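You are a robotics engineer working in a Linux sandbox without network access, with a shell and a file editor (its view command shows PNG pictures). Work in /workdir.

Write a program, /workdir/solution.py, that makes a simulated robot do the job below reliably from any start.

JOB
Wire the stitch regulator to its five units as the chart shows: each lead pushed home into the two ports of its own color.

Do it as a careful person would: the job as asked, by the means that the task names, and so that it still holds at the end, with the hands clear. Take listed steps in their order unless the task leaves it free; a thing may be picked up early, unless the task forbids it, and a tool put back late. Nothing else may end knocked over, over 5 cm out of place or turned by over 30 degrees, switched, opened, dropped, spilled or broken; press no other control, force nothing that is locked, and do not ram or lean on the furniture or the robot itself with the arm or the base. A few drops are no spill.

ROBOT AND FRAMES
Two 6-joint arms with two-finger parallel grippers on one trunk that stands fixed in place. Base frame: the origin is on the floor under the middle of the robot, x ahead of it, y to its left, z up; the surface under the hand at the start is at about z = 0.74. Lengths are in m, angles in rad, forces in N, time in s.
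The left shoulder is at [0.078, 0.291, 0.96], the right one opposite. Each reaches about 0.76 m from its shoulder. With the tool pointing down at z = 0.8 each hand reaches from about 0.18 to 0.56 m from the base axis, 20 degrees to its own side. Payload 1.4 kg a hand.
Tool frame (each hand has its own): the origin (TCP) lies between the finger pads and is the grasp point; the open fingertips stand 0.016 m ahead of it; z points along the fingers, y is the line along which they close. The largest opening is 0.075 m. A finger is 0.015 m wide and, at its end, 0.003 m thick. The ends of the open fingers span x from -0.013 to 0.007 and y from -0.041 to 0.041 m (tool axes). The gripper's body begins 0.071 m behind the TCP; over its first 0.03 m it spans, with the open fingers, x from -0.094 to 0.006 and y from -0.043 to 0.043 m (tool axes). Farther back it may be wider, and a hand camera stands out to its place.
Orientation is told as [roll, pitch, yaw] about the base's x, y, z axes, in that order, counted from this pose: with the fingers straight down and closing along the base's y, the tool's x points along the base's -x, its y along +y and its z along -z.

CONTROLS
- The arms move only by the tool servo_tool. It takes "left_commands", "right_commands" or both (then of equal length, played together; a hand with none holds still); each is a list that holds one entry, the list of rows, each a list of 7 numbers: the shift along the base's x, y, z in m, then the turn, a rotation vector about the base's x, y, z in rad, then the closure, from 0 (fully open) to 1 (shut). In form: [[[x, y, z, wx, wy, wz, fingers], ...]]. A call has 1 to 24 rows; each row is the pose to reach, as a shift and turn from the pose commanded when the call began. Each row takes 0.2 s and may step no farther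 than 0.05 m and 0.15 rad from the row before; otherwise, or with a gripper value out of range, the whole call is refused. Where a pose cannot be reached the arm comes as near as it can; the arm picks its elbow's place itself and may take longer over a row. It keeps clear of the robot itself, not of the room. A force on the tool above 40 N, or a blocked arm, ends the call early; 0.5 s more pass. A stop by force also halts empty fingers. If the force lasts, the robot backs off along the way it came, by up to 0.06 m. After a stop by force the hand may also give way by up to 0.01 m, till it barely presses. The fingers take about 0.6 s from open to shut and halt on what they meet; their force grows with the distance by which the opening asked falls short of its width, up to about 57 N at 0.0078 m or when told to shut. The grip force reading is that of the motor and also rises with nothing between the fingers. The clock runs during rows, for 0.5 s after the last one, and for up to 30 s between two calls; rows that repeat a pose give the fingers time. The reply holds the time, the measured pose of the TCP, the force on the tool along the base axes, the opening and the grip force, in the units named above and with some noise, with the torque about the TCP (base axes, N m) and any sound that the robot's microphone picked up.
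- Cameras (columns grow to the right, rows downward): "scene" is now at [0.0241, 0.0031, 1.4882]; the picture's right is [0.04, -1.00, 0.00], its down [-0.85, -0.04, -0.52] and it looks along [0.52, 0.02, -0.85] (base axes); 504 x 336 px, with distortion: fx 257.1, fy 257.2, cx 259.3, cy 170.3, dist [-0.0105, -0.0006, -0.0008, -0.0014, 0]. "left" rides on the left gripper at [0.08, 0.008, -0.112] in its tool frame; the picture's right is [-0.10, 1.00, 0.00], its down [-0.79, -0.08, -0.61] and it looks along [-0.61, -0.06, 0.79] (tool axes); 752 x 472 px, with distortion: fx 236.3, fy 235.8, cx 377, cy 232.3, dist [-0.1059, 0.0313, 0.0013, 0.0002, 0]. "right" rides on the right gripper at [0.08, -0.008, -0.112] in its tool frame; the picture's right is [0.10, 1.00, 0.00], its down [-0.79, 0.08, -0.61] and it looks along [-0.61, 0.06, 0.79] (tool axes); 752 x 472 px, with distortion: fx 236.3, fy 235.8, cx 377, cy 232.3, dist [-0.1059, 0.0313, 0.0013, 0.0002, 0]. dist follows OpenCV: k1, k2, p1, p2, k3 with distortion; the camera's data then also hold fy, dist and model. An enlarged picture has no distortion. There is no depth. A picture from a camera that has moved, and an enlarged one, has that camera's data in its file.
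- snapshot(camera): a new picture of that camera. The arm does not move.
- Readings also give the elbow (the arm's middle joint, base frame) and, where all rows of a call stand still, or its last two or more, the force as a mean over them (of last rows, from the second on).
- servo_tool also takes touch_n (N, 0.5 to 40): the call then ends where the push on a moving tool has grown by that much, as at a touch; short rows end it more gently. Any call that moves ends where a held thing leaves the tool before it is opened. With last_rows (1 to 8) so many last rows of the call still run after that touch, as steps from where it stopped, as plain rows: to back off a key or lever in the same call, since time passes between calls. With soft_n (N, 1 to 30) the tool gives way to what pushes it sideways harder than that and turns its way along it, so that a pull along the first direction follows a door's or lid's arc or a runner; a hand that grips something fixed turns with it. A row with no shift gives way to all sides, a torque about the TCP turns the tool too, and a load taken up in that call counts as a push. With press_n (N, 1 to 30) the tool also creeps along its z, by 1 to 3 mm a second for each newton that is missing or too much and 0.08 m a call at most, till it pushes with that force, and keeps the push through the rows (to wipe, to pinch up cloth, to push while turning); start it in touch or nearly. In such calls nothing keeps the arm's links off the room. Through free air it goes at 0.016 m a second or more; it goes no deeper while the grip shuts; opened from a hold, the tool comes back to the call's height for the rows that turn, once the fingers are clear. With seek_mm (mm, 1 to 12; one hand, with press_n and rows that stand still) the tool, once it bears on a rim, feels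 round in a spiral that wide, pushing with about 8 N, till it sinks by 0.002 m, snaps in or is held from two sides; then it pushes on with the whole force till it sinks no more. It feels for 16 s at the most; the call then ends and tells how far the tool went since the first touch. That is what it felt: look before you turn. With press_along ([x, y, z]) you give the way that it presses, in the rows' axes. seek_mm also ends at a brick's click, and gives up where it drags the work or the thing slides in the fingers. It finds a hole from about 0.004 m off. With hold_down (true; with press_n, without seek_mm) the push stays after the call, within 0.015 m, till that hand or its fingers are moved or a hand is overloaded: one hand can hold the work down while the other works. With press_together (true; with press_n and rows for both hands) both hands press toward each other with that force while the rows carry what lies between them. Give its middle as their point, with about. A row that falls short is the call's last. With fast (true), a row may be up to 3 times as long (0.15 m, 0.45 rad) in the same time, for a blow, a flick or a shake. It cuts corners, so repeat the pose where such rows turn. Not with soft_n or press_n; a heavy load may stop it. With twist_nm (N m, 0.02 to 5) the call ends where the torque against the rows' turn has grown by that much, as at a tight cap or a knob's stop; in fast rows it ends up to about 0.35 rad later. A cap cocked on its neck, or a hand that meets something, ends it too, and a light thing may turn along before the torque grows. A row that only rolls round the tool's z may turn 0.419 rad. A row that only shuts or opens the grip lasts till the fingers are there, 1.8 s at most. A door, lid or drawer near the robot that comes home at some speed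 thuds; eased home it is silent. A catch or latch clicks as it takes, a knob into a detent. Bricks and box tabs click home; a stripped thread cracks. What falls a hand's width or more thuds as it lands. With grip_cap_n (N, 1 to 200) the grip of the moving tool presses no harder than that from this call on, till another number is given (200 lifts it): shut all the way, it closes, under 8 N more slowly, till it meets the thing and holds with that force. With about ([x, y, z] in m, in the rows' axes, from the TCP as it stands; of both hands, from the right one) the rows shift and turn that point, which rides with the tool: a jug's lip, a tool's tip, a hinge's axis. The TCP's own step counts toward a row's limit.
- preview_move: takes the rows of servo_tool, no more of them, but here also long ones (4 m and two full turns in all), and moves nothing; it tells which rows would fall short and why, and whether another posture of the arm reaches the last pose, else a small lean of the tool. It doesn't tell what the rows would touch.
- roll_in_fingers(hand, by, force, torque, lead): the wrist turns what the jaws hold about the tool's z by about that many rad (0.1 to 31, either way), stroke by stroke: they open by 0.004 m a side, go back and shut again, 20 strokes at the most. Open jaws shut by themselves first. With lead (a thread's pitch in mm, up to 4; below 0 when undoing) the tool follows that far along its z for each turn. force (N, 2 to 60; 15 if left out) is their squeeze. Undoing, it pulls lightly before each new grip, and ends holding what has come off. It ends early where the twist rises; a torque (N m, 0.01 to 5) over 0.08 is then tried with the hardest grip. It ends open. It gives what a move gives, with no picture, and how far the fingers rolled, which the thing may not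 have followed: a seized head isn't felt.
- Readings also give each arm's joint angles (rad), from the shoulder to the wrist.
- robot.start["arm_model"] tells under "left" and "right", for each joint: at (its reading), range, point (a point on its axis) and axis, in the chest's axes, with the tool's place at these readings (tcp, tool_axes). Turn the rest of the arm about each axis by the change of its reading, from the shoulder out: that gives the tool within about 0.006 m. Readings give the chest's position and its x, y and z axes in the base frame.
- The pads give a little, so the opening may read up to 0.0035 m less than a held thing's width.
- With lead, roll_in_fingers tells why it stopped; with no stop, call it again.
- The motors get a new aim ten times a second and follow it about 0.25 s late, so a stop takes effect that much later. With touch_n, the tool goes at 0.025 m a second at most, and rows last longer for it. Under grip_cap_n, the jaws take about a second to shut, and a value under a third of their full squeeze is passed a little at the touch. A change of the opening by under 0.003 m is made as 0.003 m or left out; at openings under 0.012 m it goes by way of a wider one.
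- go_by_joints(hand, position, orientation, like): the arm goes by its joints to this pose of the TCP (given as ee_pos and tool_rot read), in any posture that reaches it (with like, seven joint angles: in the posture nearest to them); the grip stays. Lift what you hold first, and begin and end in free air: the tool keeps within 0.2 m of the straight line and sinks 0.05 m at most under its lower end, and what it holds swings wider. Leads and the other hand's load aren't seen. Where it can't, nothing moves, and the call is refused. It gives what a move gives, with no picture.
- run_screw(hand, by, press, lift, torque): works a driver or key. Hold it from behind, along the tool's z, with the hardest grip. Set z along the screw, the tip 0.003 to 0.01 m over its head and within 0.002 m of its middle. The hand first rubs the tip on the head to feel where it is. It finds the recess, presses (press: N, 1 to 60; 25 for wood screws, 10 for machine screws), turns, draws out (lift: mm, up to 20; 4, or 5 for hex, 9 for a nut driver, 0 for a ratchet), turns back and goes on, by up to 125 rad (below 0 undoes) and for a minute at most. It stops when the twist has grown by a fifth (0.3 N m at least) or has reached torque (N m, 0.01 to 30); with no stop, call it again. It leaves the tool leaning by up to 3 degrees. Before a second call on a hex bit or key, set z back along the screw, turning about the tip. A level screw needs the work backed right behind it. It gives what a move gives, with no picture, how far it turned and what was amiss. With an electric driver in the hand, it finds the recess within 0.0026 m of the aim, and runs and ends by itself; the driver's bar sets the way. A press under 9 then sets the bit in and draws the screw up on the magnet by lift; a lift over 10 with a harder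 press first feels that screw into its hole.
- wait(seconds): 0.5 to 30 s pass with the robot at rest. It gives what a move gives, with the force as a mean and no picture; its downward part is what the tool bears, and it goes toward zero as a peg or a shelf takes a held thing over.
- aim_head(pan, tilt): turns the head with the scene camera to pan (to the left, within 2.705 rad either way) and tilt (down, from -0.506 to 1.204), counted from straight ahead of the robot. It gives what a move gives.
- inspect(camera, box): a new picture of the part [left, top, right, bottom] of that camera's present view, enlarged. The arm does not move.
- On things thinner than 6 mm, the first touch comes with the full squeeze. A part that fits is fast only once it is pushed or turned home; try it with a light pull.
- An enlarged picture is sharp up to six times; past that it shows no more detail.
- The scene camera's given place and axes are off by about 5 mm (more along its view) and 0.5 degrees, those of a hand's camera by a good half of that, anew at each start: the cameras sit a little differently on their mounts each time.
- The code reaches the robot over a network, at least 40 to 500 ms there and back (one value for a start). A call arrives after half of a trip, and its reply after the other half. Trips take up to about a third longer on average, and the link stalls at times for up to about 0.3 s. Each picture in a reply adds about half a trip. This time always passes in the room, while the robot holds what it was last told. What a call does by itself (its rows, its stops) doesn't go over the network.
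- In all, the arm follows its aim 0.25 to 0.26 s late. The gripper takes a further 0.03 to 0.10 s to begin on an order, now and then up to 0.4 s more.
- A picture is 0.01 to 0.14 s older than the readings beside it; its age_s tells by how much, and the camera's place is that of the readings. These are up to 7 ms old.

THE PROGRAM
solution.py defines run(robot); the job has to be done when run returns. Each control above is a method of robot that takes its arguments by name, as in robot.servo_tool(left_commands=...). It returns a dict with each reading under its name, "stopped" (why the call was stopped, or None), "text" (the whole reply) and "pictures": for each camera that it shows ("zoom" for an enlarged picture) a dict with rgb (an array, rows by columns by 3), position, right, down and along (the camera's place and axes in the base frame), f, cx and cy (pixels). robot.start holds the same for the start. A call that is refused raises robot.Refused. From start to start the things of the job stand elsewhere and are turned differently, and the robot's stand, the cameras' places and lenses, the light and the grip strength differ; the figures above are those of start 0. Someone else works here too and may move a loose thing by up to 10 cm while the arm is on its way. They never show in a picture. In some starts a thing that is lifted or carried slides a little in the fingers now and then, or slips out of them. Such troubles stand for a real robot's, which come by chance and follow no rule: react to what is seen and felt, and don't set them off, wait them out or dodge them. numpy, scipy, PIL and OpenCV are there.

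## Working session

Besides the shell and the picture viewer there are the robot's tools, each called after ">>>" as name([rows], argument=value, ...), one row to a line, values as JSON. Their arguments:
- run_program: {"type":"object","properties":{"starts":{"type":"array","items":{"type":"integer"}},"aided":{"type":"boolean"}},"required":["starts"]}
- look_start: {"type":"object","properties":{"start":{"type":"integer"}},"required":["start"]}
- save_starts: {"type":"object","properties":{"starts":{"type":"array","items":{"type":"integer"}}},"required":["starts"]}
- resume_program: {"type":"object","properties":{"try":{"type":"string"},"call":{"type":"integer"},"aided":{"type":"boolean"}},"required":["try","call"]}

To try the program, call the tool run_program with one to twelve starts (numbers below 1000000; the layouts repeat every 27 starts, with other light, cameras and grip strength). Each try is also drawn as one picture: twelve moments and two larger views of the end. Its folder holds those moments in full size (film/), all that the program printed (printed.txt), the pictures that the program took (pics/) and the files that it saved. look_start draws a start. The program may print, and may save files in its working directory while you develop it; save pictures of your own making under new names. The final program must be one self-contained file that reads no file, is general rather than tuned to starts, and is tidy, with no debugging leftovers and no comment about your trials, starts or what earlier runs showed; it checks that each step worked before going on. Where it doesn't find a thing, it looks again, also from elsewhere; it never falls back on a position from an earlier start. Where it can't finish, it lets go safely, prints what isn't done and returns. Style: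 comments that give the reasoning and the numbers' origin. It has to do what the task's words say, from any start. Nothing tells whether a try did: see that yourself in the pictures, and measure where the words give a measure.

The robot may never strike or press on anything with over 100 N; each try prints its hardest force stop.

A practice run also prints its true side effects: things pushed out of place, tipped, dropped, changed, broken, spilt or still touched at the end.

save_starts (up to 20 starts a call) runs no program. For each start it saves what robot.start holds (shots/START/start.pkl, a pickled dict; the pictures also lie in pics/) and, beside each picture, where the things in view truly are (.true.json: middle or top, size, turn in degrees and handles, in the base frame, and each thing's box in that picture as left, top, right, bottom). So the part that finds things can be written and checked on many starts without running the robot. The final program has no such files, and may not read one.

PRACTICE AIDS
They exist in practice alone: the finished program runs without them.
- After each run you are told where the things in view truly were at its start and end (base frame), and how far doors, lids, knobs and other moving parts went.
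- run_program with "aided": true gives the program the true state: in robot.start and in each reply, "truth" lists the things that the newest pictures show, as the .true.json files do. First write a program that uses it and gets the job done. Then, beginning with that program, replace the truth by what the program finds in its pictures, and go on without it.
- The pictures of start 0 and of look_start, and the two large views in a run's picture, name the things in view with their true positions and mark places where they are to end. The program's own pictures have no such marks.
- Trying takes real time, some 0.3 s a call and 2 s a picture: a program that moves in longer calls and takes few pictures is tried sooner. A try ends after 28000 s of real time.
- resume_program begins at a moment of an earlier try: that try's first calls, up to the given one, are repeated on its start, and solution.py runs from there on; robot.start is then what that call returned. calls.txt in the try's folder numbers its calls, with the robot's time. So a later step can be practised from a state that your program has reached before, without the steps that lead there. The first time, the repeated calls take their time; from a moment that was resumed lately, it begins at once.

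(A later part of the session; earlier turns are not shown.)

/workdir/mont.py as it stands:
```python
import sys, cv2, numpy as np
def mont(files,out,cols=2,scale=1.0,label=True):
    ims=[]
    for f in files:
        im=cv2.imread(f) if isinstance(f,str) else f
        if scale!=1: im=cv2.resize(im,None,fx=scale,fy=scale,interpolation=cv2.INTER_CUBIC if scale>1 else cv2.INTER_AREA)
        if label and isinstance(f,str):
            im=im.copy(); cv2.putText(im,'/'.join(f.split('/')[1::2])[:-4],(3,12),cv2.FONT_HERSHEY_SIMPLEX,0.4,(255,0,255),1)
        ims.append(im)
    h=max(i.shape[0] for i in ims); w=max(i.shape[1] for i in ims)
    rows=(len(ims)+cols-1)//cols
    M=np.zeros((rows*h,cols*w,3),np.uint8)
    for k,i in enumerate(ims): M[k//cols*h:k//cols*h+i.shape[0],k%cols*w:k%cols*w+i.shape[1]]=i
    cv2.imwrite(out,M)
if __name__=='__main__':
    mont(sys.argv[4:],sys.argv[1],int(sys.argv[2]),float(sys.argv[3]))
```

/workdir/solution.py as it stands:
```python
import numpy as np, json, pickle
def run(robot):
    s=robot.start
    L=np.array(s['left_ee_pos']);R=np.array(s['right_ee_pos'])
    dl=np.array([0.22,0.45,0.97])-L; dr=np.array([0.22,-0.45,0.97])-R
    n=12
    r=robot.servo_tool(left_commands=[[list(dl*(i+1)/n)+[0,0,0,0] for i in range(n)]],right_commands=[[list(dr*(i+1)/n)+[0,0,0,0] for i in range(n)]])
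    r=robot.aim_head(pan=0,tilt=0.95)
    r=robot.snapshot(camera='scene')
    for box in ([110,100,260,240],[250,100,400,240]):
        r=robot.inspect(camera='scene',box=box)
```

>>> run_program(starts=[1,2,3,4,5,6])

```text
start 1: the program ran to its end; ended at 5 s after 5 calls; force stops 0; side effects: none; picture: runs/004_start1/film.png
truly, at the start (base frame, m): black lead middle [0.478, 0.405, 0.743]; black plug middle [0.427, 0.458, 0.747], turned 79.0 degrees; black plug middle [0.411, 0.375, 0.747], turned 79.0 degrees; yellow lead middle [0.469, 0.252, 0.743]; yellow plug middle [0.383, 0.304, 0.747], turned 112.0 degrees; yellow plug middle [0.414, 0.226, 0.747], turned 112.0 degrees; green lead middle [0.386, 0.155, 0.743]; green plug middle [0.276, 0.133, 0.747], turned 127.0 degrees; green plug middle [0.326, 0.066, 0.747], turned 127.0 degrees; blue lead middle [0.479, -0.029, 0.743]; blue plug middle [0.407, 0.015, 0.747], turned 121.0 degrees; blue plug middle [0.451, -0.056, 0.747], turned 121.0 degrees; red lead middle [0.493, -0.217, 0.744]; red plug middle [0.439, -0.21, 0.747], turned 96.0 degrees; red plug middle [0.448, -0.294, 0.747], turned 96.0 degrees
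truly, at the end (base frame, m): black lead middle [0.478, 0.405, 0.743]; black plug middle [0.427, 0.458, 0.747], turned 79.0 degrees; black plug middle [0.411, 0.375, 0.747], turned 79.0 degrees; yellow lead middle [0.469, 0.252, 0.743]; yellow plug middle [0.383, 0.304, 0.747], turned 112.0 degrees; yellow plug middle [0.414, 0.226, 0.747], turned 112.0 degrees; green lead middle [0.386, 0.155, 0.743]; green plug middle [0.276, 0.133, 0.747], turned 127.0 degrees; green plug middle [0.326, 0.066, 0.747], turned 127.0 degrees; blue lead middle [0.479, -0.029, 0.743]; blue plug middle [0.407, 0.015, 0.747], turned 121.0 degrees; blue plug middle [0.451, -0.056, 0.747], turned 121.0 degrees; red lead middle [0.493, -0.217, 0.744]; red plug middle [0.439, -0.21, 0.747], turned 96.0 degrees; red plug middle [0.448, -0.294, 0.747], turned 96.0 degrees; quilting thread cone middle [0.425, 0.65, 0.79], turned -90.0 degrees

start 2: the program ran to its end; ended at 5 s after 5 calls; force stops 0; side effects: none; picture: runs/004_start2/film.png
truly, at the start (base frame, m): black lead middle [0.46, 0.373, 0.743]; black plug middle [0.387, 0.463, 0.747], turned 87.0 degrees; black plug middle [0.382, 0.379, 0.747], turned 87.0 degrees; yellow lead middle [0.468, 0.157, 0.743]; yellow plug middle [0.405, 0.132, 0.747], turned 101.0 degrees; yellow plug middle [0.42, 0.049, 0.747], turned 102.0 degrees; green lead middle [0.371, 0.07, 0.743]; green plug middle [0.273, 0.139, 0.747], turned 82.0 degrees; green plug middle [0.263, 0.056, 0.747], turned 83.0 degrees; blue lead middle [0.469, -0.086, 0.743]; blue plug middle [0.379, -0.055, 0.747], turned 125.0 degrees; blue plug middle [0.428, -0.124, 0.747], turned 125.0 degrees; red lead middle [0.444, -0.232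, 0.743]; red plug middle [0.341, -0.178, 0.747], turned 89.0 degrees; red plug middle [0.339, -0.262, 0.747], turned 89.0 degrees
truly, at the end (base frame, m): black lead middle [0.46, 0.373, 0.743]; black plug middle [0.387, 0.463, 0.747], turned 87.0 degrees; black plug middle [0.382, 0.379, 0.747], turned 87.0 degrees; yellow lead middle [0.468, 0.157, 0.743]; yellow plug middle [0.405, 0.132, 0.747], turned 101.0 degrees; yellow plug middle [0.42, 0.049, 0.747], turned 102.0 degrees; green lead middle [0.371, 0.07, 0.743]; green plug middle [0.273, 0.139, 0.747], turned 82.0 degrees; green plug middle [0.263, 0.056, 0.747], turned 83.0 degrees; blue lead middle [0.469, -0.086, 0.743]; blue plug middle [0.379, -0.055, 0.747], turned 125.0 degrees; blue plug middle [0.428, -0.124, 0.747], turned 125.0 degrees; red lead middle [0.444, -0.232, 0.743]; red plug middle [0.341, -0.178, 0.747], turned 89.0 degrees; red plug middle [0.339, -0.262, 0.747], turned 89.0 degrees; quilting thread cone middle [0.425, 0.6, 0.79], turned -90.0 degrees

start 3: the program ran to its end; ended at 5 s after 5 calls; force stops 0; side effects: none; picture: runs/004_start3/film.png
truly, at the start (base frame, m): black lead middle [0.438, 0.276, 0.743]; black plug middle [0.344, 0.331, 0.747], turned 84.0 degrees; black plug middle [0.334, 0.248, 0.747], turned 82.0 degrees; yellow lead middle [0.476, 0.113, 0.743]; yellow plug middle [0.395, 0.152, 0.747], turned 113.0 degrees; yellow plug middle [0.428, 0.075, 0.747], turned 113.0 degrees; green lead middle [0.474, -0.055, 0.743]; green plug middle [0.402, -0.033, 0.747], turned 110.0 degrees; green plug middle [0.43, -0.112, 0.747], turned 110.0 degrees; blue lead middle [0.444, -0.205, 0.743]; blue plug middle [0.342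, -0.182, 0.747], turned 102.0 degrees; blue plug middle [0.36, -0.264, 0.747], turned 102.0 degrees; red lead middle [0.447, -0.34, 0.743]; red plug middle [0.333, -0.331, 0.747], turned 120.0 degrees; red plug middle [0.376, -0.404, 0.747], turned 120.0 degrees; wiring chart middle [0.731, -0.133, 0.873], turned -96.0 degrees
truly, at the end (base frame, m): black lead middle [0.438, 0.276, 0.743]; black plug middle [0.344, 0.331, 0.747], turned 84.0 degrees; black plug middle [0.334, 0.248, 0.747], turned 82.0 degrees; yellow lead middle [0.476, 0.113, 0.743]; yellow plug middle [0.395, 0.152, 0.747], turned 113.0 degrees; yellow plug middle [0.428, 0.075, 0.747], turned 113.0 degrees; green lead middle [0.474, -0.055, 0.743]; green plug middle [0.402, -0.033, 0.747], turned 110.0 degrees; green plug middle [0.43, -0.112, 0.747], turned 110.0 degrees; blue lead middle [0.444, -0.205, 0.743]; blue plug middle [0.342, -0.182, 0.747], turned 102.0 degrees; blue plug middle [0.36, -0.264, 0.747], turned 102.0 degrees; red lead middle [0.447, -0.34, 0.743]; red plug middle [0.333, -0.331, 0.747], turned 120.0 degrees; red plug middle [0.376, -0.404, 0.747], turned 120.0 degrees; quilting thread cone middle [0.425, 0.5, 0.79], turned -90.0 degrees

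start 4: the program ran to its end; ended at 5 s after 5 calls; force stops 0; side effects: none; picture: runs/004_start4/film.png
truly, at the start (base frame, m): black lead middle [0.489, 0.351, 0.743]; black plug middle [0.399, 0.405, 0.747], turned 79.0 degrees; black plug middle [0.384, 0.322, 0.747], turned 79.0 degrees; yellow lead middle [0.523, 0.144, 0.744]; yellow plug middle [0.481, 0.143, 0.747], turned 73.0 degrees; yellow plug middle [0.457, 0.063, 0.747], turned 73.0 degrees; green lead middle [0.479, 0.055, 0.743]; green plug middle [0.366, 0.079, 0.747], turned 115.0 degrees; green plug middle [0.402, 0.004, 0.747], turned 115.0 degrees; blue lead middle [0.499, -0.112, 0.743]; blue plug middle [0.415, -0.081, 0.747], turned 80.0 degrees; blue plug middle [0.401, -0.164, 0.747], turned 80.0 degrees; red lead middle [0.446, -0.263, 0.743]; red plug middle [0.344, -0.211, 0.747], turned 85.0 degrees; red plug middle [0.337, -0.295, 0.747], turned 85.0 degrees
truly, at the end (base frame, m): black lead middle [0.489, 0.351, 0.743]; black plug middle [0.399, 0.405, 0.747], turned 79.0 degrees; black plug middle [0.384, 0.322, 0.747], turned 79.0 degrees; yellow lead middle [0.523, 0.144, 0.744]; yellow plug middle [0.481, 0.143, 0.747], turned 73.0 degrees; yellow plug middle [0.457, 0.063, 0.747], turned 73.0 degrees; green lead middle [0.479, 0.055, 0.743]; green plug middle [0.366, 0.079, 0.747], turned 115.0 degrees; green plug middle [0.402, 0.004, 0.747], turned 115.0 degrees; blue lead middle [0.499, -0.112, 0.743]; blue plug middle [0.415, -0.081, 0.747], turned 80.0 degrees; blue plug middle [0.401, -0.164, 0.747], turned 80.0 degrees; red lead middle [0.446, -0.263, 0.743]; red plug middle [0.344, -0.211, 0.747], turned 85.0 degrees; red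 plug middle [0.337, -0.295, 0.747], turned 85.0 degrees; quilting thread cone middle [0.475, 0.6, 0.79], turned -90.0 degrees

start 5: the program ran to its end; ended at 5 s after 5 calls; force stops 1, the hardest at 40 N; side effects: none; picture: runs/004_start5/film.png
truly, at the start (base frame, m): black lead middle [0.452, 0.374, 0.745]; black plug middle [0.389, 0.471, 0.747], turned 75.0 degrees; black plug middle [0.367, 0.39, 0.747], turned 75.0 degrees; yellow lead middle [0.456, 0.236, 0.745]; yellow plug middle [0.402, 0.341, 0.747], turned 69.0 degrees; yellow plug middle [0.372, 0.263, 0.747], turned 69.0 degrees; green lead middle [0.411, 0.059, 0.743]; green plug middle [0.304, 0.089, 0.747], turned 97.0 degrees; green plug middle [0.314, 0.006, 0.747], turned 97.0 degrees; blue lead middle [0.466, -0.095, 0.743]; blue plug middle [0.383, -0.047, 0.747], turned 92.0 degrees; blue plug middle [0.386, -0.13, 0.747], turned 92.0 degrees; red lead middle [0.47, -0.257, 0.743]; red plug middle [0.372, -0.252, 0.747], turned 118.0 degrees; red plug middle [0.411, -0.326, 0.747], turned 118.0 degrees
truly, at the end (base frame, m): black lead middle [0.452, 0.374, 0.745]; black plug middle [0.389, 0.471, 0.747], turned 75.0 degrees; black plug middle [0.367, 0.39, 0.747], turned 75.0 degrees; yellow lead middle [0.456, 0.236, 0.745]; yellow plug middle [0.402, 0.341, 0.747], turned 69.0 degrees; yellow plug middle [0.372, 0.263, 0.747], turned 69.0 degrees; green lead middle [0.411, 0.059, 0.743]; green plug middle [0.304, 0.089, 0.747], turned 97.0 degrees; green plug middle [0.314, 0.006, 0.747], turned 97.0 degrees; blue lead middle [0.466, -0.095, 0.743]; blue plug middle [0.383, -0.047, 0.747], turned 92.0 degrees; blue plug middle [0.386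, -0.13, 0.747], turned 92.0 degrees; red lead middle [0.47, -0.257, 0.743]; red plug middle [0.372, -0.252, 0.747], turned 118.0 degrees; red plug middle [0.411, -0.326, 0.747], turned 118.0 degrees; quilting thread cone middle [0.425, 0.6, 0.79], turned -90.0 degrees

start 6: the program ran to its end; ended at 6 s after 5 calls; force stops 0; side effects: none; picture: runs/004_start6/film.png
truly, at the start (base frame, m): black lead middle [0.41, 0.462, 0.743]; black plug middle [0.302, 0.469, 0.747], turned 109.0 degrees; black plug middle [0.329, 0.39, 0.747], turned 109.0 degrees; yellow lead middle [0.389, 0.267, 0.743]; yellow plug middle [0.279, 0.267, 0.747], turned 112.0 degrees; yellow plug middle [0.311, 0.189, 0.747], turned 112.0 degrees; green lead middle [0.469, 0.074, 0.743]; green plug middle [0.433, 0.102, 0.747], turned 52.0 degrees; green plug middle [0.381, 0.036, 0.747], turned 52.0 degrees; blue lead middle [0.476, -0.064, 0.744]; blue plug middle [0.436, -0.024, 0.747], turned 65.0 degrees; blue plug middle [0.4, -0.1, 0.747], turned 65.0 degrees; red lead middle [0.472, -0.213, 0.743]; red plug middle [0.388, -0.215, 0.747], turned 118.0 degrees; red plug middle [0.428, -0.289, 0.747], turned 118.0 degrees; wiring chart middle [0.745, 0.169, 0.873], turned -92.0 degrees
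truly, at the end (base frame, m): black lead middle [0.41, 0.462, 0.743]; black plug middle [0.302, 0.469, 0.747], turned 109.0 degrees; black plug middle [0.329, 0.39, 0.747], turned 109.0 degrees; yellow lead middle [0.389, 0.267, 0.743]; yellow plug middle [0.279, 0.267, 0.747], turned 112.0 degrees; yellow plug middle [0.311, 0.189, 0.747], turned 112.0 degrees; green lead middle [0.469, 0.074, 0.743]; green plug middle [0.433, 0.102, 0.747], turned 52.0 degrees; green plug middle [0.381, 0.036, 0.747], turned 52.0 degrees; blue lead middle [0.476, -0.064, 0.744]; blue plug middle [0.436, -0.024, 0.747], turned 65.0 degrees; blue plug middle [0.4, -0.1, 0.747], turned 65.0 degrees; red lead middle [0.472, -0.213, 0.743]; red plug middle [0.388, -0.215, 0.747], turned 118.0 degrees; red plug middle [0.428, -0.289, 0.747], turned 118.0 degrees; quilting thread cone middle [0.425, 0.65, 0.79], turned -90.0 degrees
```

```bash
cd /workdir; python3 mont.py /tmp/m.png 3 1 runs/004_start*/pics/003_scene.png;  python3 mont.py /tmp/m2.png 4 1 runs/004_start*/pics/00[45]_zoom.png
```

```text
(no output)
```

View /tmp/m.png

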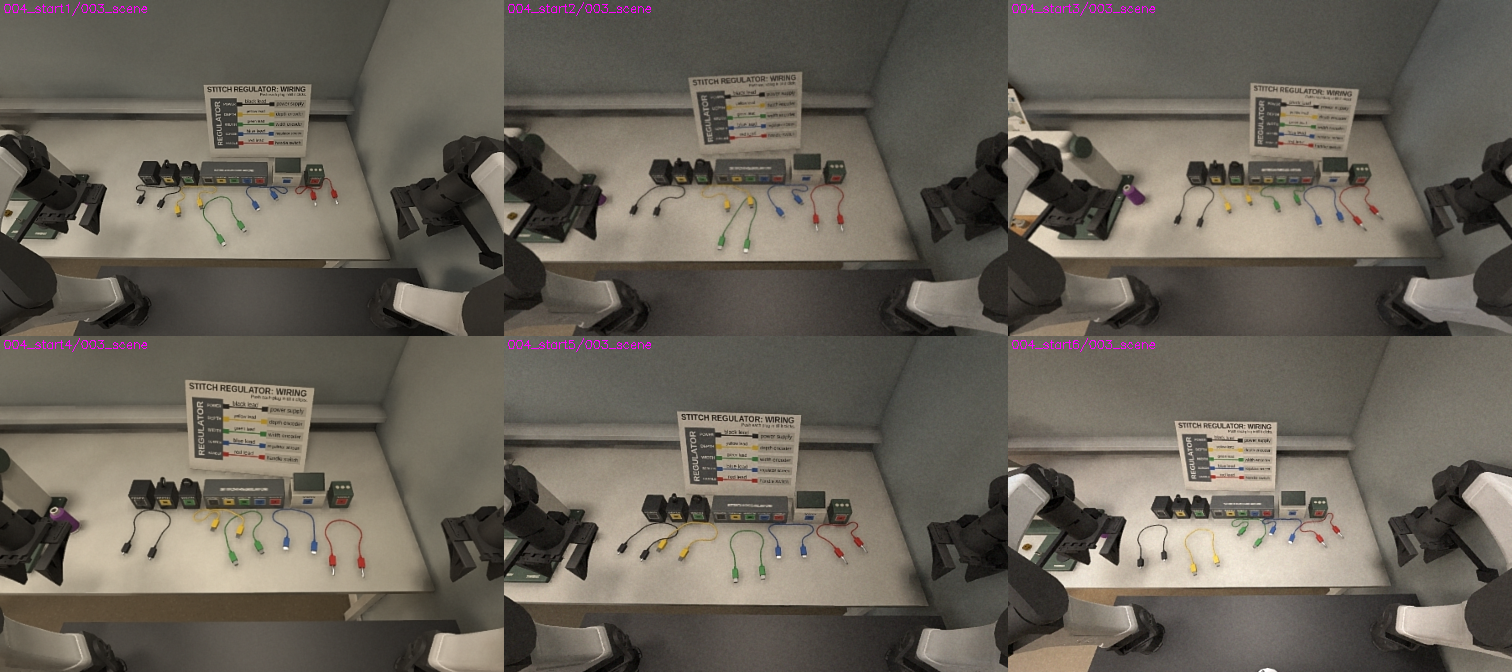

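View /tmp/m2.png

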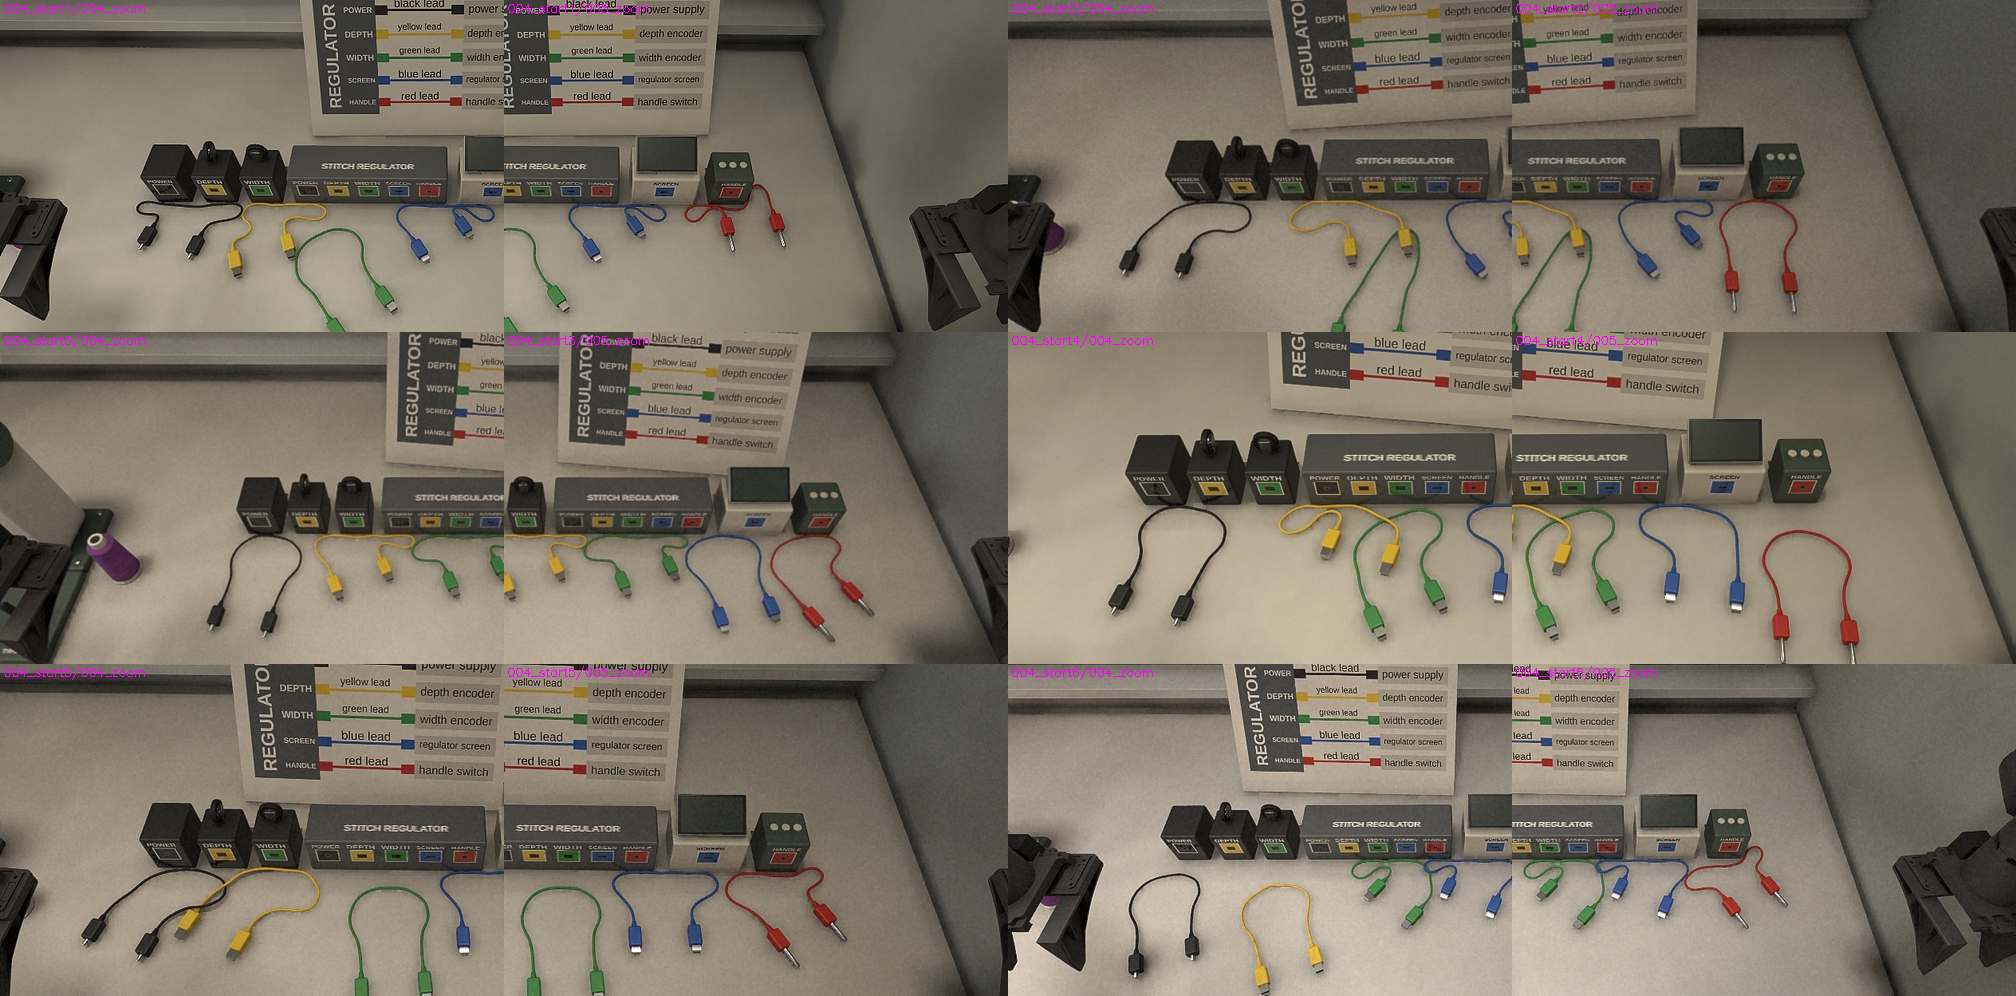

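```bash
cd /workdir; cat runs/004_start5/calls.txt; python3 - <<'EOF'
import pickle,numpy as np
for s in range(14):
    d=pickle.load(open(f'shots/{s}/start.pkl','rb'))
    print(s,d['left_ee_pos'],d['right_ee_pos'],d['chest position'],d['head pan, tilt'],[ (p['f'],p['rgb'].shape) for p in d['pictures'].values()])
EOF
```

```text
1 3.1 s servo_tool
2 4.3 s aim_head
3 4.4 s snapshot
4 4.6 s inspect
5 4.7 s inspect
0 [0.3041, 0.1462, 1.0249] [0.2668, -0.0667, 1.0171] [0.0001, -0.0002, 0.9599] [0.044, 1.023] [(257.1, (336, 504, 3)), (236.3, (472, 752, 3)), (236.3, (472, 752, 3))]
1 [0.3216, 0.2279, 0.9882] [0.269, -0.0572, 0.9883] [0.0, 0.0001, 0.96] [0.279, 0.911] [(218.2, (336, 504, 3)), (236.3, (472, 752, 3)), (236.3, (472, 752, 3))]
2 [0.2901, 0.1641, 0.9886] [0.2641, -0.0594, 0.989] [0.0001, -0.0001, 0.9599] [0.283, 1.061] [(230.1, (336, 504, 3)), (236.3, (472, 752, 3)), (236.3, (472, 752, 3))]
3 [0.3142, 0.1211, 0.9885] [0.3261, -0.2224, 0.9882] [0.0, -0.0, 0.9601] [-0.108, 1.044] [(214.9, (336, 504, 3)), (236.3, (472, 752, 3)), (236.3, (472, 752, 3))]
4 [0.303, 0.1397, 0.9891] [0.3094, -0.1221, 0.9886] [0.0001, -0.0001, 0.96] [0.134, 1.038] [(271.9, (336, 504, 3)), (236.3, (472, 752, 3)), (236.3, (472, 752, 3))]
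5 [0.286, 0.1728, 0.9868] [0.2652, -0.0613, 0.9893] [-0.0002, 0.0001, 0.96] [0.169, 1.051] [(245.5, (336, 504, 3)), (236.3, (472, 752, 3)), (236.3, (472, 752, 3))]
6 [0.3304, 0.2205, 0.9887] [0.2719, -0.0201, 0.9893] [0.0, -0.0, 0.96] [0.079, 1.075] [(203.9, (336, 504, 3)), (236.3, (472, 752, 3)), (236.3, (472, 752, 3))]
7 [0.2937, 0.1639, 1.0171] [0.2627, -0.0801, 0.9889] [0.0, -0.0001, 0.9599] [0.112, 1.023] [(256.4, (336, 504, 3)), (236.3, (472, 752, 3)), (236.3, (472, 752, 3))]
8 [0.2958, 0.1566, 0.9879] [0.2621, -0.0835, 0.9879] [0.0001, -0.0, 0.9601] [-0.005, 1.021] [(259.1, (336, 504, 3)), (236.3, (472, 752, 3)), (236.3, (472, 752, 3))]
9 [0.3062, 0.1344, 1.0125] [0.316, -0.1114, 0.9883] [0.0, -0.0, 0.96] [0.15, 1.014] [(205.4, (336, 504, 3)), (236.3, (472, 752, 3)), (236.3, (472, 752, 3))]
10 [0.3322, 0.2103, 0.9888] [0.2669, -0.0636, 0.9889] [0.0001, -0.0001, 0.9601] [0.068, 1.021] [(266.0, (336, 504, 3)), (236.3, (472, 752, 3)), (236.3, (472, 752, 3))]
11 [0.3356, 0.2104, 0.9883] [0.2712, -0.0214, 0.9896] [0.0001, -0.0001, 0.96] [0.115, 1.045] [(248.7, (336, 504, 3)), (236.3, (472, 752, 3)), (236.3, (472, 752, 3))]
12 [0.3253, 0.2244, 0.9885] [0.2642, -0.0766, 0.9889] [0.0001, -0.0001, 0.96] [0.056, 1.007] [(213.6, (336, 504, 3)), (236.3, (472, 752, 3)), (236.3, (472, 752, 3))]
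13 [0.2767, 0.1879, 1.0195] [0.2651, -0.0723, 0.9881] [-0.0001, 0.0, 0.96] [-0.045, 1.084] [(228.2, (336, 504, 3)), (236.3, (472, 752, 3)), (236.3, (472, 752, 3))]
```

View /workdir/runs/004_start5/film.png

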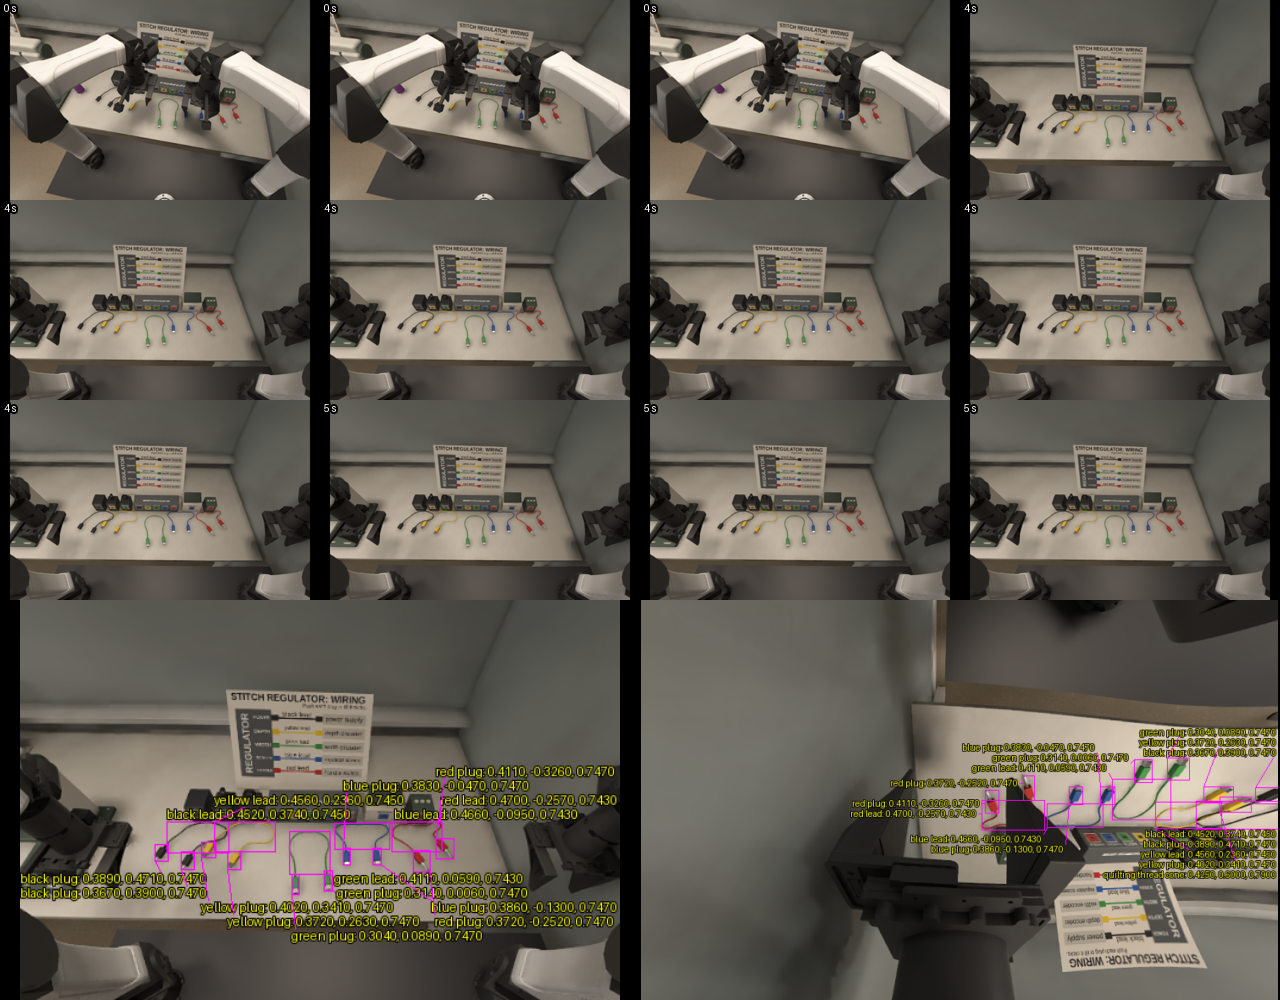

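```bash
cd /workdir; cat > kin.py <<'EOF'
import numpy as np, pickle
from scipy.spatial.transform import Rotation as Rot
R0=np.diag([-1.,1.,-1.])
def rpy2R(r): return Rot.from_euler('xyz',r).as_matrix()@R0
def R2rpy(R): return Rot.from_matrix(R@R0.T).as_euler('xyz')
def rv(v):
    v=np.asarray(v,float); a=np.linalg.norm(v)
    if a<1e-12: return np.eye(3)
    k=v/a; K=np.array([[0,-k[2],k[1]],[k[2],0,-k[0]],[-k[1],k[0],0]])
    return np.eye(3)+np.sin(a)*K+(1-np.cos(a))*K@K
J=[0,1,3,4,5,6]
class Arm:
    def __init__(s,m,chest=(0,0,0.96)):
        s.at=np.array(m['at'])[J]; s.rng=np.array(m['range'])[J]; s.pt=np.array(m['point'])[J]+chest
        s.ax=np.array(m['axis'])[J]; s.ax/=np.linalg.norm(s.ax,axis=1)[:,None]
        s.tcp=np.array(m['tcp'])+chest; u,_,v=np.linalg.svd(np.array(m['tool_axes']).T); s.R=u@v
    def fk(s,q,full=False):
        R=np.eye(3);t=np.zeros(3);P=[];A=[]
        for i in range(6):
            P.append(R@s.pt[i]+t);A.append(R@s.ax[i])
            Q=rv(s.ax[i]*(q[i]-s.at[i])); t=t+R@(s.pt[i]-Q@s.pt[i]); R=R@Q
        p=R@s.tcp+t
        if full: return p,R@s.R,np.array(P),np.array(A)
        return p,R@s.R
    def ik(s,p,R,q=None,lim=True):
        q=np.array(s.at if q is None else q,float)
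        for _ in range(60):
            pp,RR,P,A=s.fk(q,True)
            e=np.r_[p-pp,0.2*Rot.from_matrix(R@RR.T).as_rotvec()]
            if np.linalg.norm(e)<1e-5: break
            Jm=np.vstack([np.cross(A,pp-P).T,0.2*A.T])
            dq=Jm.T@np.linalg.solve(Jm@Jm.T+1e-5*np.eye(6),e)
            q=q+dq*min(1,0.4/np.abs(dq).max())
            if lim: q=np.clip(q,s.rng[:,0],s.rng[:,1])
        return q,np.linalg.norm(e)
def tool(yaw,pitch):
    # pitch>0: fingers lean toward the tool's -x (forward)
    return rv([0,0,yaw])@rv([0,-pitch,0])@R0
if __name__=='__main__':
    d=pickle.load(open('shots/0/start.pkl','rb'))
    A={h:Arm(d['arm_model'][h]) for h in ('left','right')}
    for h in A:
        a=A[h]
        q=np.array([0,0,np.pi/2,np.pi/2,np.pi/2,0]); p,R,P,Ax=a.fk(q,True)
        print(h,p.round(4),R.round(3),P.round(4),Ax.round(3),sep='\n')
    for s in (1,2,3):
        d=pickle.load(open(f'shots/{s}/start.pkl','rb'))
        for h in A:
            p,R=A[h].fk(np.array(d[h+'_joint angles'])[J]); print(p-d[h+'_ee_pos'],R2rpy(R)-d[h+'_tool_rot'])
    np.set_printoptions(precision=2,suppress=True)
    for y in (0.4,0.25,0.1,0,-0.1):
        for pt in (0,15,30,45,60):
            q,e=A['left'].ik(np.array([0.52,y,0.775]),tool(0,np.radians(pt))); print(y,pt,q,round(e,4))
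EOF
python3 kin.py
```

```text
left
[0.281  0.3    1.0437]
[[-1.  0.  0.]
 [ 0.  1. -0.]
 [-0. -0. -1.]]
[[0.06   0.3    0.9191]
 [0.08   0.3    0.96  ]
 [0.08   0.3    1.224 ]
 [0.325  0.2999 1.284 ]
 [0.3645 0.2999 1.21  ]
 [0.325  0.3    1.1747]]
[[ 0.  0. -1.]
 [ 0.  1.  0.]
 [ 0.  1.  0.]
 [ 0.  1. -0.]
 [ 1. -0.  0.]
 [ 0.  0.  1.]]
right
[ 0.2811 -0.2999  1.0437]
[[-1.  0. -0.]
 [ 0.  1.  0.]
 [ 0.  0. -1.]]
[[ 0.06   -0.3     0.9191]
 [ 0.0799 -0.3     0.96  ]
 [ 0.08   -0.2999  1.224 ]
 [ 0.325  -0.3     1.284 ]
 [ 0.3645 -0.3     1.21  ]
 [ 0.325  -0.3     1.1747]]
[[ 0.  0.  1.]
 [-0.  1.  0.]
 [-0.  1.  0.]
 [-0.  1.  0.]
 [-1. -0. -0.]
 [ 0.  0. -1.]]
[ 3.88522959e-05 -2.89566425e-06 -1.07649894e-04] [-0.00125999  0.00166169  0.00096999]
[-4.42807873e-05  4.11631653e-04  1.15127842e-04] [ 6.86811441e-04  7.60524211e-04 -9.11396128e-05]
[-1.68538615e-04 -3.67287965e-04  8.43471871e-05] [2.50532366e-05 9.44313723e-05 9.45733520e-04]
[-0.00020229  0.00010241 -0.0002876 ] [-0.00258783  0.00179054  0.00011354]
[-1.01828860e-05 -2.67379714e-04 -1.18215708e-04] [ 0.00060964 -0.00160537  0.00104471]
[-0.00017188 -0.00018516  0.00013858] [ 4.06793097e-04  1.53650276e-04 -3.98608245e-05]
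0.4 0 [-0.2   1.19  0.79  1.16  1.57 -0.2 ] 0.0
0.4 15 [-0.21  0.88  1.37  0.63  1.52 -0.21] 0.0
0.4 30 [-0.24  0.71  1.76  0.16  1.45 -0.21] 0.0
0.4 45 [-0.26  0.63  2.07 -0.33  1.39 -0.19] 0.0
0.4 60 [-0.29  0.68  2.28 -0.85  1.32 -0.15] 0.0
0.25 0 [0.1  1.14 0.89 1.11 1.57 0.1 ] 0.0
0.25 15 [0.11 0.85 1.43 0.6  1.6  0.1 ] 0.0
0.25 30 [0.12 0.68 1.82 0.12 1.63 0.1 ] 0.0
0.25 45 [ 0.13  0.61  2.12 -0.37  1.66  0.09] 0.0
0.25 60 [ 0.15  0.67  2.33 -0.9   1.7   0.07] 0.0
0.1 0 [0.38 1.37 0.43 1.34 1.57 0.38] 0.0104
0.1 15 [0.41 1.02 1.12 0.77 1.67 0.4 ] 0.0
0.1 30 [0.45 0.82 1.55 0.29 1.79 0.4 ] 0.0
0.1 45 [ 0.49  0.73  1.86 -0.17  1.91  0.36] 0.0
0.1 60 [ 0.53  0.75  2.08 -0.67  2.03  0.29] 0.0
0 0 [0.54 1.5  0.19 1.44 1.57 0.54] 0.0569
0 15 [0.58 1.42 0.31 1.19 1.71 0.56] 0.0
0 30 [0.63 1.02 1.16 0.53 1.87 0.56] 0.0
0 45 [0.68 0.89 1.52 0.06 2.03 0.52] 0.0
0 60 [ 0.73  0.88  1.76 -0.42  2.18  0.42] 0.0
-0.1 0 [0.67 1.55 0.11 1.47 1.57 0.67] 0.1104
-0.1 15 [0.72 1.47 0.22 1.21 1.74 0.7 ] 0.0598
-0.1 30 [0.77 1.37 0.47 0.91 1.93 0.69] 0.0155
-0.1 45 [0.82 1.18 0.93 0.43 2.11 0.65] 0.0
-0.1 60 [ 0.87  1.1   1.27 -0.07  2.29  0.53] 0.0
```

```bash
cd /workdir; mkdir -p exp; cat > exp/base.py <<'EOF'
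import numpy as np, pickle, json, cv2
from scipy.spatial.transform import Rotation as Rot
np.set_printoptions(precision=4,suppress=True,linewidth=200)
R0=np.diag([-1.,1.,-1.])
def rpy2R(r): return Rot.from_euler('xyz',r).as_matrix()@R0
def rv(v): return Rot.from_rotvec(v).as_matrix()
def logR(R): return Rot.from_matrix(R).as_rotvec()
def tool(yaw,pitch): return rv([0,0,np.radians(yaw)])@rv([0,-np.radians(pitch),0])@R0
LOG=[]
class Bot:
    def __init__(s,robot):
        s.r=robot; s.s=dict(robot.start); s.g={h:1-s.s[h+'_gripper_width']/0.075 for h in('left','right')}
        s.g={h:min(1,max(0,v)) for h,v in s.g.items()}; s.n=0
    def call(s,name,**k):
        r=getattr(s.r,name)(**k); s.n+=1
        s.s.update(r); s.last=r
        LOG.append((s.n,name,k,{a:b for a,b in r.items() if a!='pictures'},{h:(s.s[h+'_ee_pos'],s.s[h+'_tool_rot'],s.s[h+'_joint angles']) for h in('left','right')}))
        ex=[l for l in r['text'].split('\n') if not l.startswith(('left_','right_','chest','head','clock','left joints','right joints'))]
        if name=='servo_tool' and (r['stopped'] or ex): print('  !',s.n,r['stopped'],ex)
        return r
    def pose(s,h): return np.array(s.s[h+'_ee_pos']),rpy2R(s.s[h+'_tool_rot'])
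    def rel(s,h,d,w=(0,0,0),n=None,hold=0,**k):
        d=np.array(d,float);w=np.array(w,float)
        n=n or max(1,int(np.ceil(max(np.linalg.norm(d)/0.03,np.linalg.norm(w)/0.13))))
        rows=[list(d*(i+1)/n)+list(w*(i+1)/n)+[s.g[h]] for i in range(n)]
        rows+=[rows[-1]]*hold
        return s.call('servo_tool',**{h+'_commands':[rows]},**k)
    def to(s,h,p,R=None,it=1,**k):
        for _ in range(it):
            p0,Q=s.pose(h)
            s.rel(h,np.array(p)-p0,logR(R@Q.T) if R is not None else (0,0,0),**k)
    def grip(s,h,g,n=2,**k):
        s.g[h]=g; return s.rel(h,(0,0,0),n=n,**k)
    def show(s,h,tag=''):
        print(s.n,tag,'p',np.array(s.s[h+'_ee_pos']),'rpy',np.degrees(s.s[h+'_tool_rot']).round(1),'F',s.s[h+'_contact_force'],'w',s.s[h+'_gripper_width'],'q',s.s[h+'_joint angles'])
    def snap(s,c): return s.call('snapshot',camera=c)['pictures'][c]
    def zoom(s,c,u,v,k):
        W,H=(504,336) if c=='scene' else (752,472)
        u=np.clip(u,W/2/k,W-W/2/k);v=np.clip(v,H/2/k,H-H/2/k)
        return s.call('inspect',camera=c,box=[int(u-W/2/k),int(v-H/2/k),int(u+W/2/k),int(v+H/2/k)])['pictures']['zoom']
    def zoomat(s,h,P,k):
        p,R=s.pose(h); sg=1 if h=='left' else -1
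        c=p+R@[0.08,0.008*sg,-0.112]; M=np.array([[-0.1*sg,1,0],[-0.79,-0.08*sg,-0.61],[-0.61,-0.06*sg,0.79]])@R.T
        x=M@(np.array(P)-c); x=x[:2]/x[2]; r2=x@x; x=x*(1-0.1059*r2+0.0313*r2*r2)
        return s.zoom(h,377+236*x[0],232+236*x[1],k)
    def plugs(s,name=''):
        return [t for t in s.s.get('truth',[]) if 'plug' in t['name'] and name in t['name']]
def run(robot):
    b=Bot(robot)
    try: main(b)
    finally: pickle.dump(LOG,open('log.pkl','wb'))
EOF
cat > exp/e1.py <<'EOF'
def main(b):
    b.to('right',[0.24,-0.30,0.98],tool(0,0))
    h='left'
    b.to(h,[0.42,0.25,0.90],tool(0,30))
    for y in (0.27,0.17,0.05):
        b.to(h,[0.47,y,0.81],tool(0,30),it=2); b.show(h)
        b.snap(h); b.zoomat(h,[0.55,y,0.775],3)
    b.to(h,[0.36,0.3,0.88],tool(0,0))
    for P in ([0.33,0.332],[0.426,0.207],[0.334,-0.068]):
        b.to(h,P+[0.86],tool(0,0))
        b.to(h,P+[0.79],tool(0,0),it=2); b.show(h)
        b.snap(h); b.zoomat(h,P+[0.747],4)
        b.to(h,P+[0.86],tool(0,0))
    b.to(h,[0.26,0.30,0.98],tool(0,0))
    h='right'
    P=[0.389,-0.3]
    b.to(h,P+[0.79],tool(0,0),it=2); b.show(h)
    b.snap(h); b.zoomat(h,P+[0.747],4)
    b.to(h,[0.42,-0.25,0.90],tool(0,30))
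    for y in (-0.23,-0.14,-0.04):
        b.to(h,[0.47,y,0.81],tool(0,30),it=2); b.show(h)
        b.snap(h); b.zoomat(h,[0.55,y,0.775],3)
    b.call('aim_head',pan=0,tilt=0.95); b.snap('scene')
EOF
cat exp/base.py exp/e1.py > solution.py
```

```text
(no output)
```

>>> run_program(starts=[0], aided=true)

```text
start 0: the program ran to its end; ended at 61 s after 53 calls; force stops 0; side effects: none; picture: runs/005_start0/film.png
truly, at the start (base frame, m): black lead middle [0.439, 0.34, 0.743]; black plug middle [0.357, 0.412, 0.747], turned 72.0 degrees; black plug middle [0.33, 0.332, 0.747], turned 72.0 degrees; yellow lead middle [0.517, 0.195, 0.743]; yellow plug middle [0.426, 0.207, 0.747], turned 121.0 degrees; yellow plug middle [0.47, 0.135, 0.747], turned 121.0 degrees; green lead middle [0.534, 0.041, 0.754]; green plug middle [0.492, 0.065, 0.747], turned 84.0 degrees; green plug middle [0.484, -0.018, 0.747], turned 84.0 degrees; blue lead middle [0.423, -0.13, 0.743]; blue plug middle [0.334, -0.068, 0.747], turned 78.0 degrees; blue plug middle [0.316, -0.15, 0.747], turned 78.0 degrees; red lead middle [0.494, -0.267, 0.743]; red plug middle [0.389, -0.3, 0.747], turned 126.0 degrees; red plug middle [0.439, -0.368, 0.747], turned 126.0 degrees
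truly, at the end (base frame, m): black lead middle [0.439, 0.34, 0.743]; black plug middle [0.357, 0.412, 0.747], turned 72.0 degrees; black plug middle [0.33, 0.332, 0.747], turned 72.0 degrees; yellow lead middle [0.517, 0.195, 0.743]; yellow plug middle [0.426, 0.207, 0.747], turned 121.0 degrees; yellow plug middle [0.47, 0.135, 0.747], turned 121.0 degrees; green lead middle [0.534, 0.041, 0.754]; green plug middle [0.492, 0.065, 0.747], turned 84.0 degrees; green plug middle [0.484, -0.018, 0.747], turned 84.0 degrees; blue lead middle [0.423, -0.13, 0.743]; blue plug middle [0.334, -0.068, 0.747], turned 78.0 degrees; blue plug middle [0.316, -0.15, 0.747], turned 78.0 degrees; red lead middle [0.494, -0.267, 0.743]; red plug middle [0.389, -0.3, 0.747], turned 126.0 degrees; red plug middle [0.439, -0.368, 0.747], turned 126.0 degrees; wiring chart middle [0.792, 0.095, 0.873], turned -101.0 degrees
4  p [0.4717 0.27   0.8104] rpy [  0.3 -30.2   0. ] F [-3.4, 0.6, -0.1] w 0.075 q [0.084, 0.445, 0.0, 2.042, 0.129, 1.618, 0.072]
8  p [0.47   0.1702 0.8106] rpy [ -0.3 -30.2  -0.1] F [-2.2, 1.3, 1.0] w 0.075 q [0.34, 0.506, 0.0, 1.941, 0.192, 1.735, 0.295]
12  p [0.4715 0.0493 0.8112] rpy [  0.2 -30.    0.1] F [-0.7, 0.7, 0.7] w 0.075 q [0.6, 0.7, 0.0, 1.599, 0.401, 1.862, 0.538]
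18  p [0.3276 0.3325 0.7875] rpy [-0.3  0.  -0.2] F [-0.6, -1.0, 1.1] w 0.075 q [-0.106, 0.428, 0.0, 2.138, 0.578, 1.566, -0.11]
24  p [0.4261 0.2065 0.7891] rpy [0.1 0.2 0. ] F [1.4, -0.3, 0.2] w 0.075 q [0.225, 0.756, 0.0, 1.564, 0.826, 1.573, 0.223]
30  p [ 0.3329 -0.067   0.7876] rpy [0.5 0.2 0.1] F [0.1, 0.8, 0.5] w 0.075 q [0.859, 1.019, 0.0, 1.073, 1.058, 1.573, 0.862]
36  p [ 0.3912 -0.2994  0.7895] rpy [ 0.3 -0.4  0.4] F [-3.8, -0.1, 1.1] w 0.075 q [0.0, 0.599, 0.0, 1.838, 0.698, 1.566, -0.005]
41  p [ 0.4691 -0.2302  0.8093] rpy [ -0.1 -30.    0.2] F [-3.1, -1.5, -0.9] w 0.075 q [0.188, 0.459, 0.0, 2.025, 0.143, 1.663, 0.161]
45  p [ 0.4709 -0.1401  0.8097] rpy [  0.  -30.   -0.4] F [-2.6, -0.8, 0.0] w 0.075 q [0.414, 0.55, 0.0, 1.869, 0.237, 1.777, 0.368]
49  p [ 0.4707 -0.0404  0.8119] rpy [  0.1 -29.7  -0.1] F [1.5, 1.2, 0.4] w 0.075 q [0.616, 0.714, 0.0, 1.567, 0.424, 1.861, 0.553]
```

```bash
cd /workdir; ls runs/005_start0/pics/*.png | tr '\n' ' '; cd runs/005_start0/pics; cd /workdir; P=runs/005_start0/pics; python3 mont.py /tmp/m.png 2 1 $P/005_left.png $P/006_zoom.png $P/013_left.png $P/014_zoom.png $P/046_right.png $P/047_zoom.png;  python3 mont.py /tmp/m2.png 2 1 $P/020_zoom.png $P/026_zoom.png $P/032_zoom.png $P/038_zoom.png $P/025_left.png $P/037_right.png
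```

```text
runs/005_start0/pics/000_left.png runs/005_start0/pics/000_right.png runs/005_start0/pics/000_scene.png runs/005_start0/pics/006_left.png runs/005_start0/pics/007_zoom.png runs/005_start0/pics/010_left.png runs/005_start0/pics/011_zoom.png runs/005_start0/pics/015_left.png runs/005_start0/pics/016_zoom.png runs/005_start0/pics/022_left.png runs/005_start0/pics/023_zoom.png runs/005_start0/pics/029_left.png runs/005_start0/pics/030_zoom.png runs/005_start0/pics/037_left.png runs/005_start0/pics/038_zoom.png runs/005_start0/pics/044_right.png runs/005_start0/pics/045_zoom.png runs/005_start0/pics/050_right.png runs/005_start0/pics/051_zoom.png runs/005_start0/pics/055_right.png runs/005_start0/pics/056_zoom.png runs/005_start0/pics/059_right.png runs/005_start0/pics/060_zoom.png runs/005_start0/pics/063_scene.png [ WARN:0@0.008] global loadsave.cpp:275 findDecoder imread_('runs/005_start0/pics/005_left.png'): can't open/read file: check file path/integrity
Traceback (most recent call last):
  File "/workdir/mont.py", line 16, in <module>
    mont(sys.argv[4:],sys.argv[1],int(sys.argv[2]),float(sys.argv[3]))
    ~~~~^^^^^^^^^^^^^^^^^^^^^^^^^^^^^^^^^^^^^^^^^^^^^^^^^^^^^^^^^^^^^^
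  File "/workdir/mont.py", line 8, in mont
    im=im.copy(); cv2.putText(im,'/'.join(f.split('/')[1::2])[:-4],(3,12),cv2.FONT_HERSHEY_SIMPLEX,0.4,(255,0,255),1)
       ^^^^^^^
AttributeError: 'NoneType' object has no attribute 'copy'
[ WARN:0@0.005] global loadsave.cpp:275 findDecoder imread_('runs/005_start0/pics/020_zoom.png'): can't open/read file: check file path/integrity
Traceback (most recent call last):
  File "/workdir/mont.py", line 16, in <module>
    mont(sys.argv[4:],sys.argv[1],int(sys.argv[2]),float(sys.argv[3]))
    ~~~~^^^^^^^^^^^^^^^^^^^^^^^^^^^^^^^^^^^^^^^^^^^^^^^^^^^^^^^^^^^^^^
  File "/workdir/mont.py", line 8, in mont
    im=im.copy(); cv2.putText(im,'/'.join(f.split('/')[1::2])[:-4],(3,12),cv2.FONT_HERSHEY_SIMPLEX,0.4,(255,0,255),1)
       ^^^^^^^
AttributeError: 'NoneType' object has no attribute 'copy'
```

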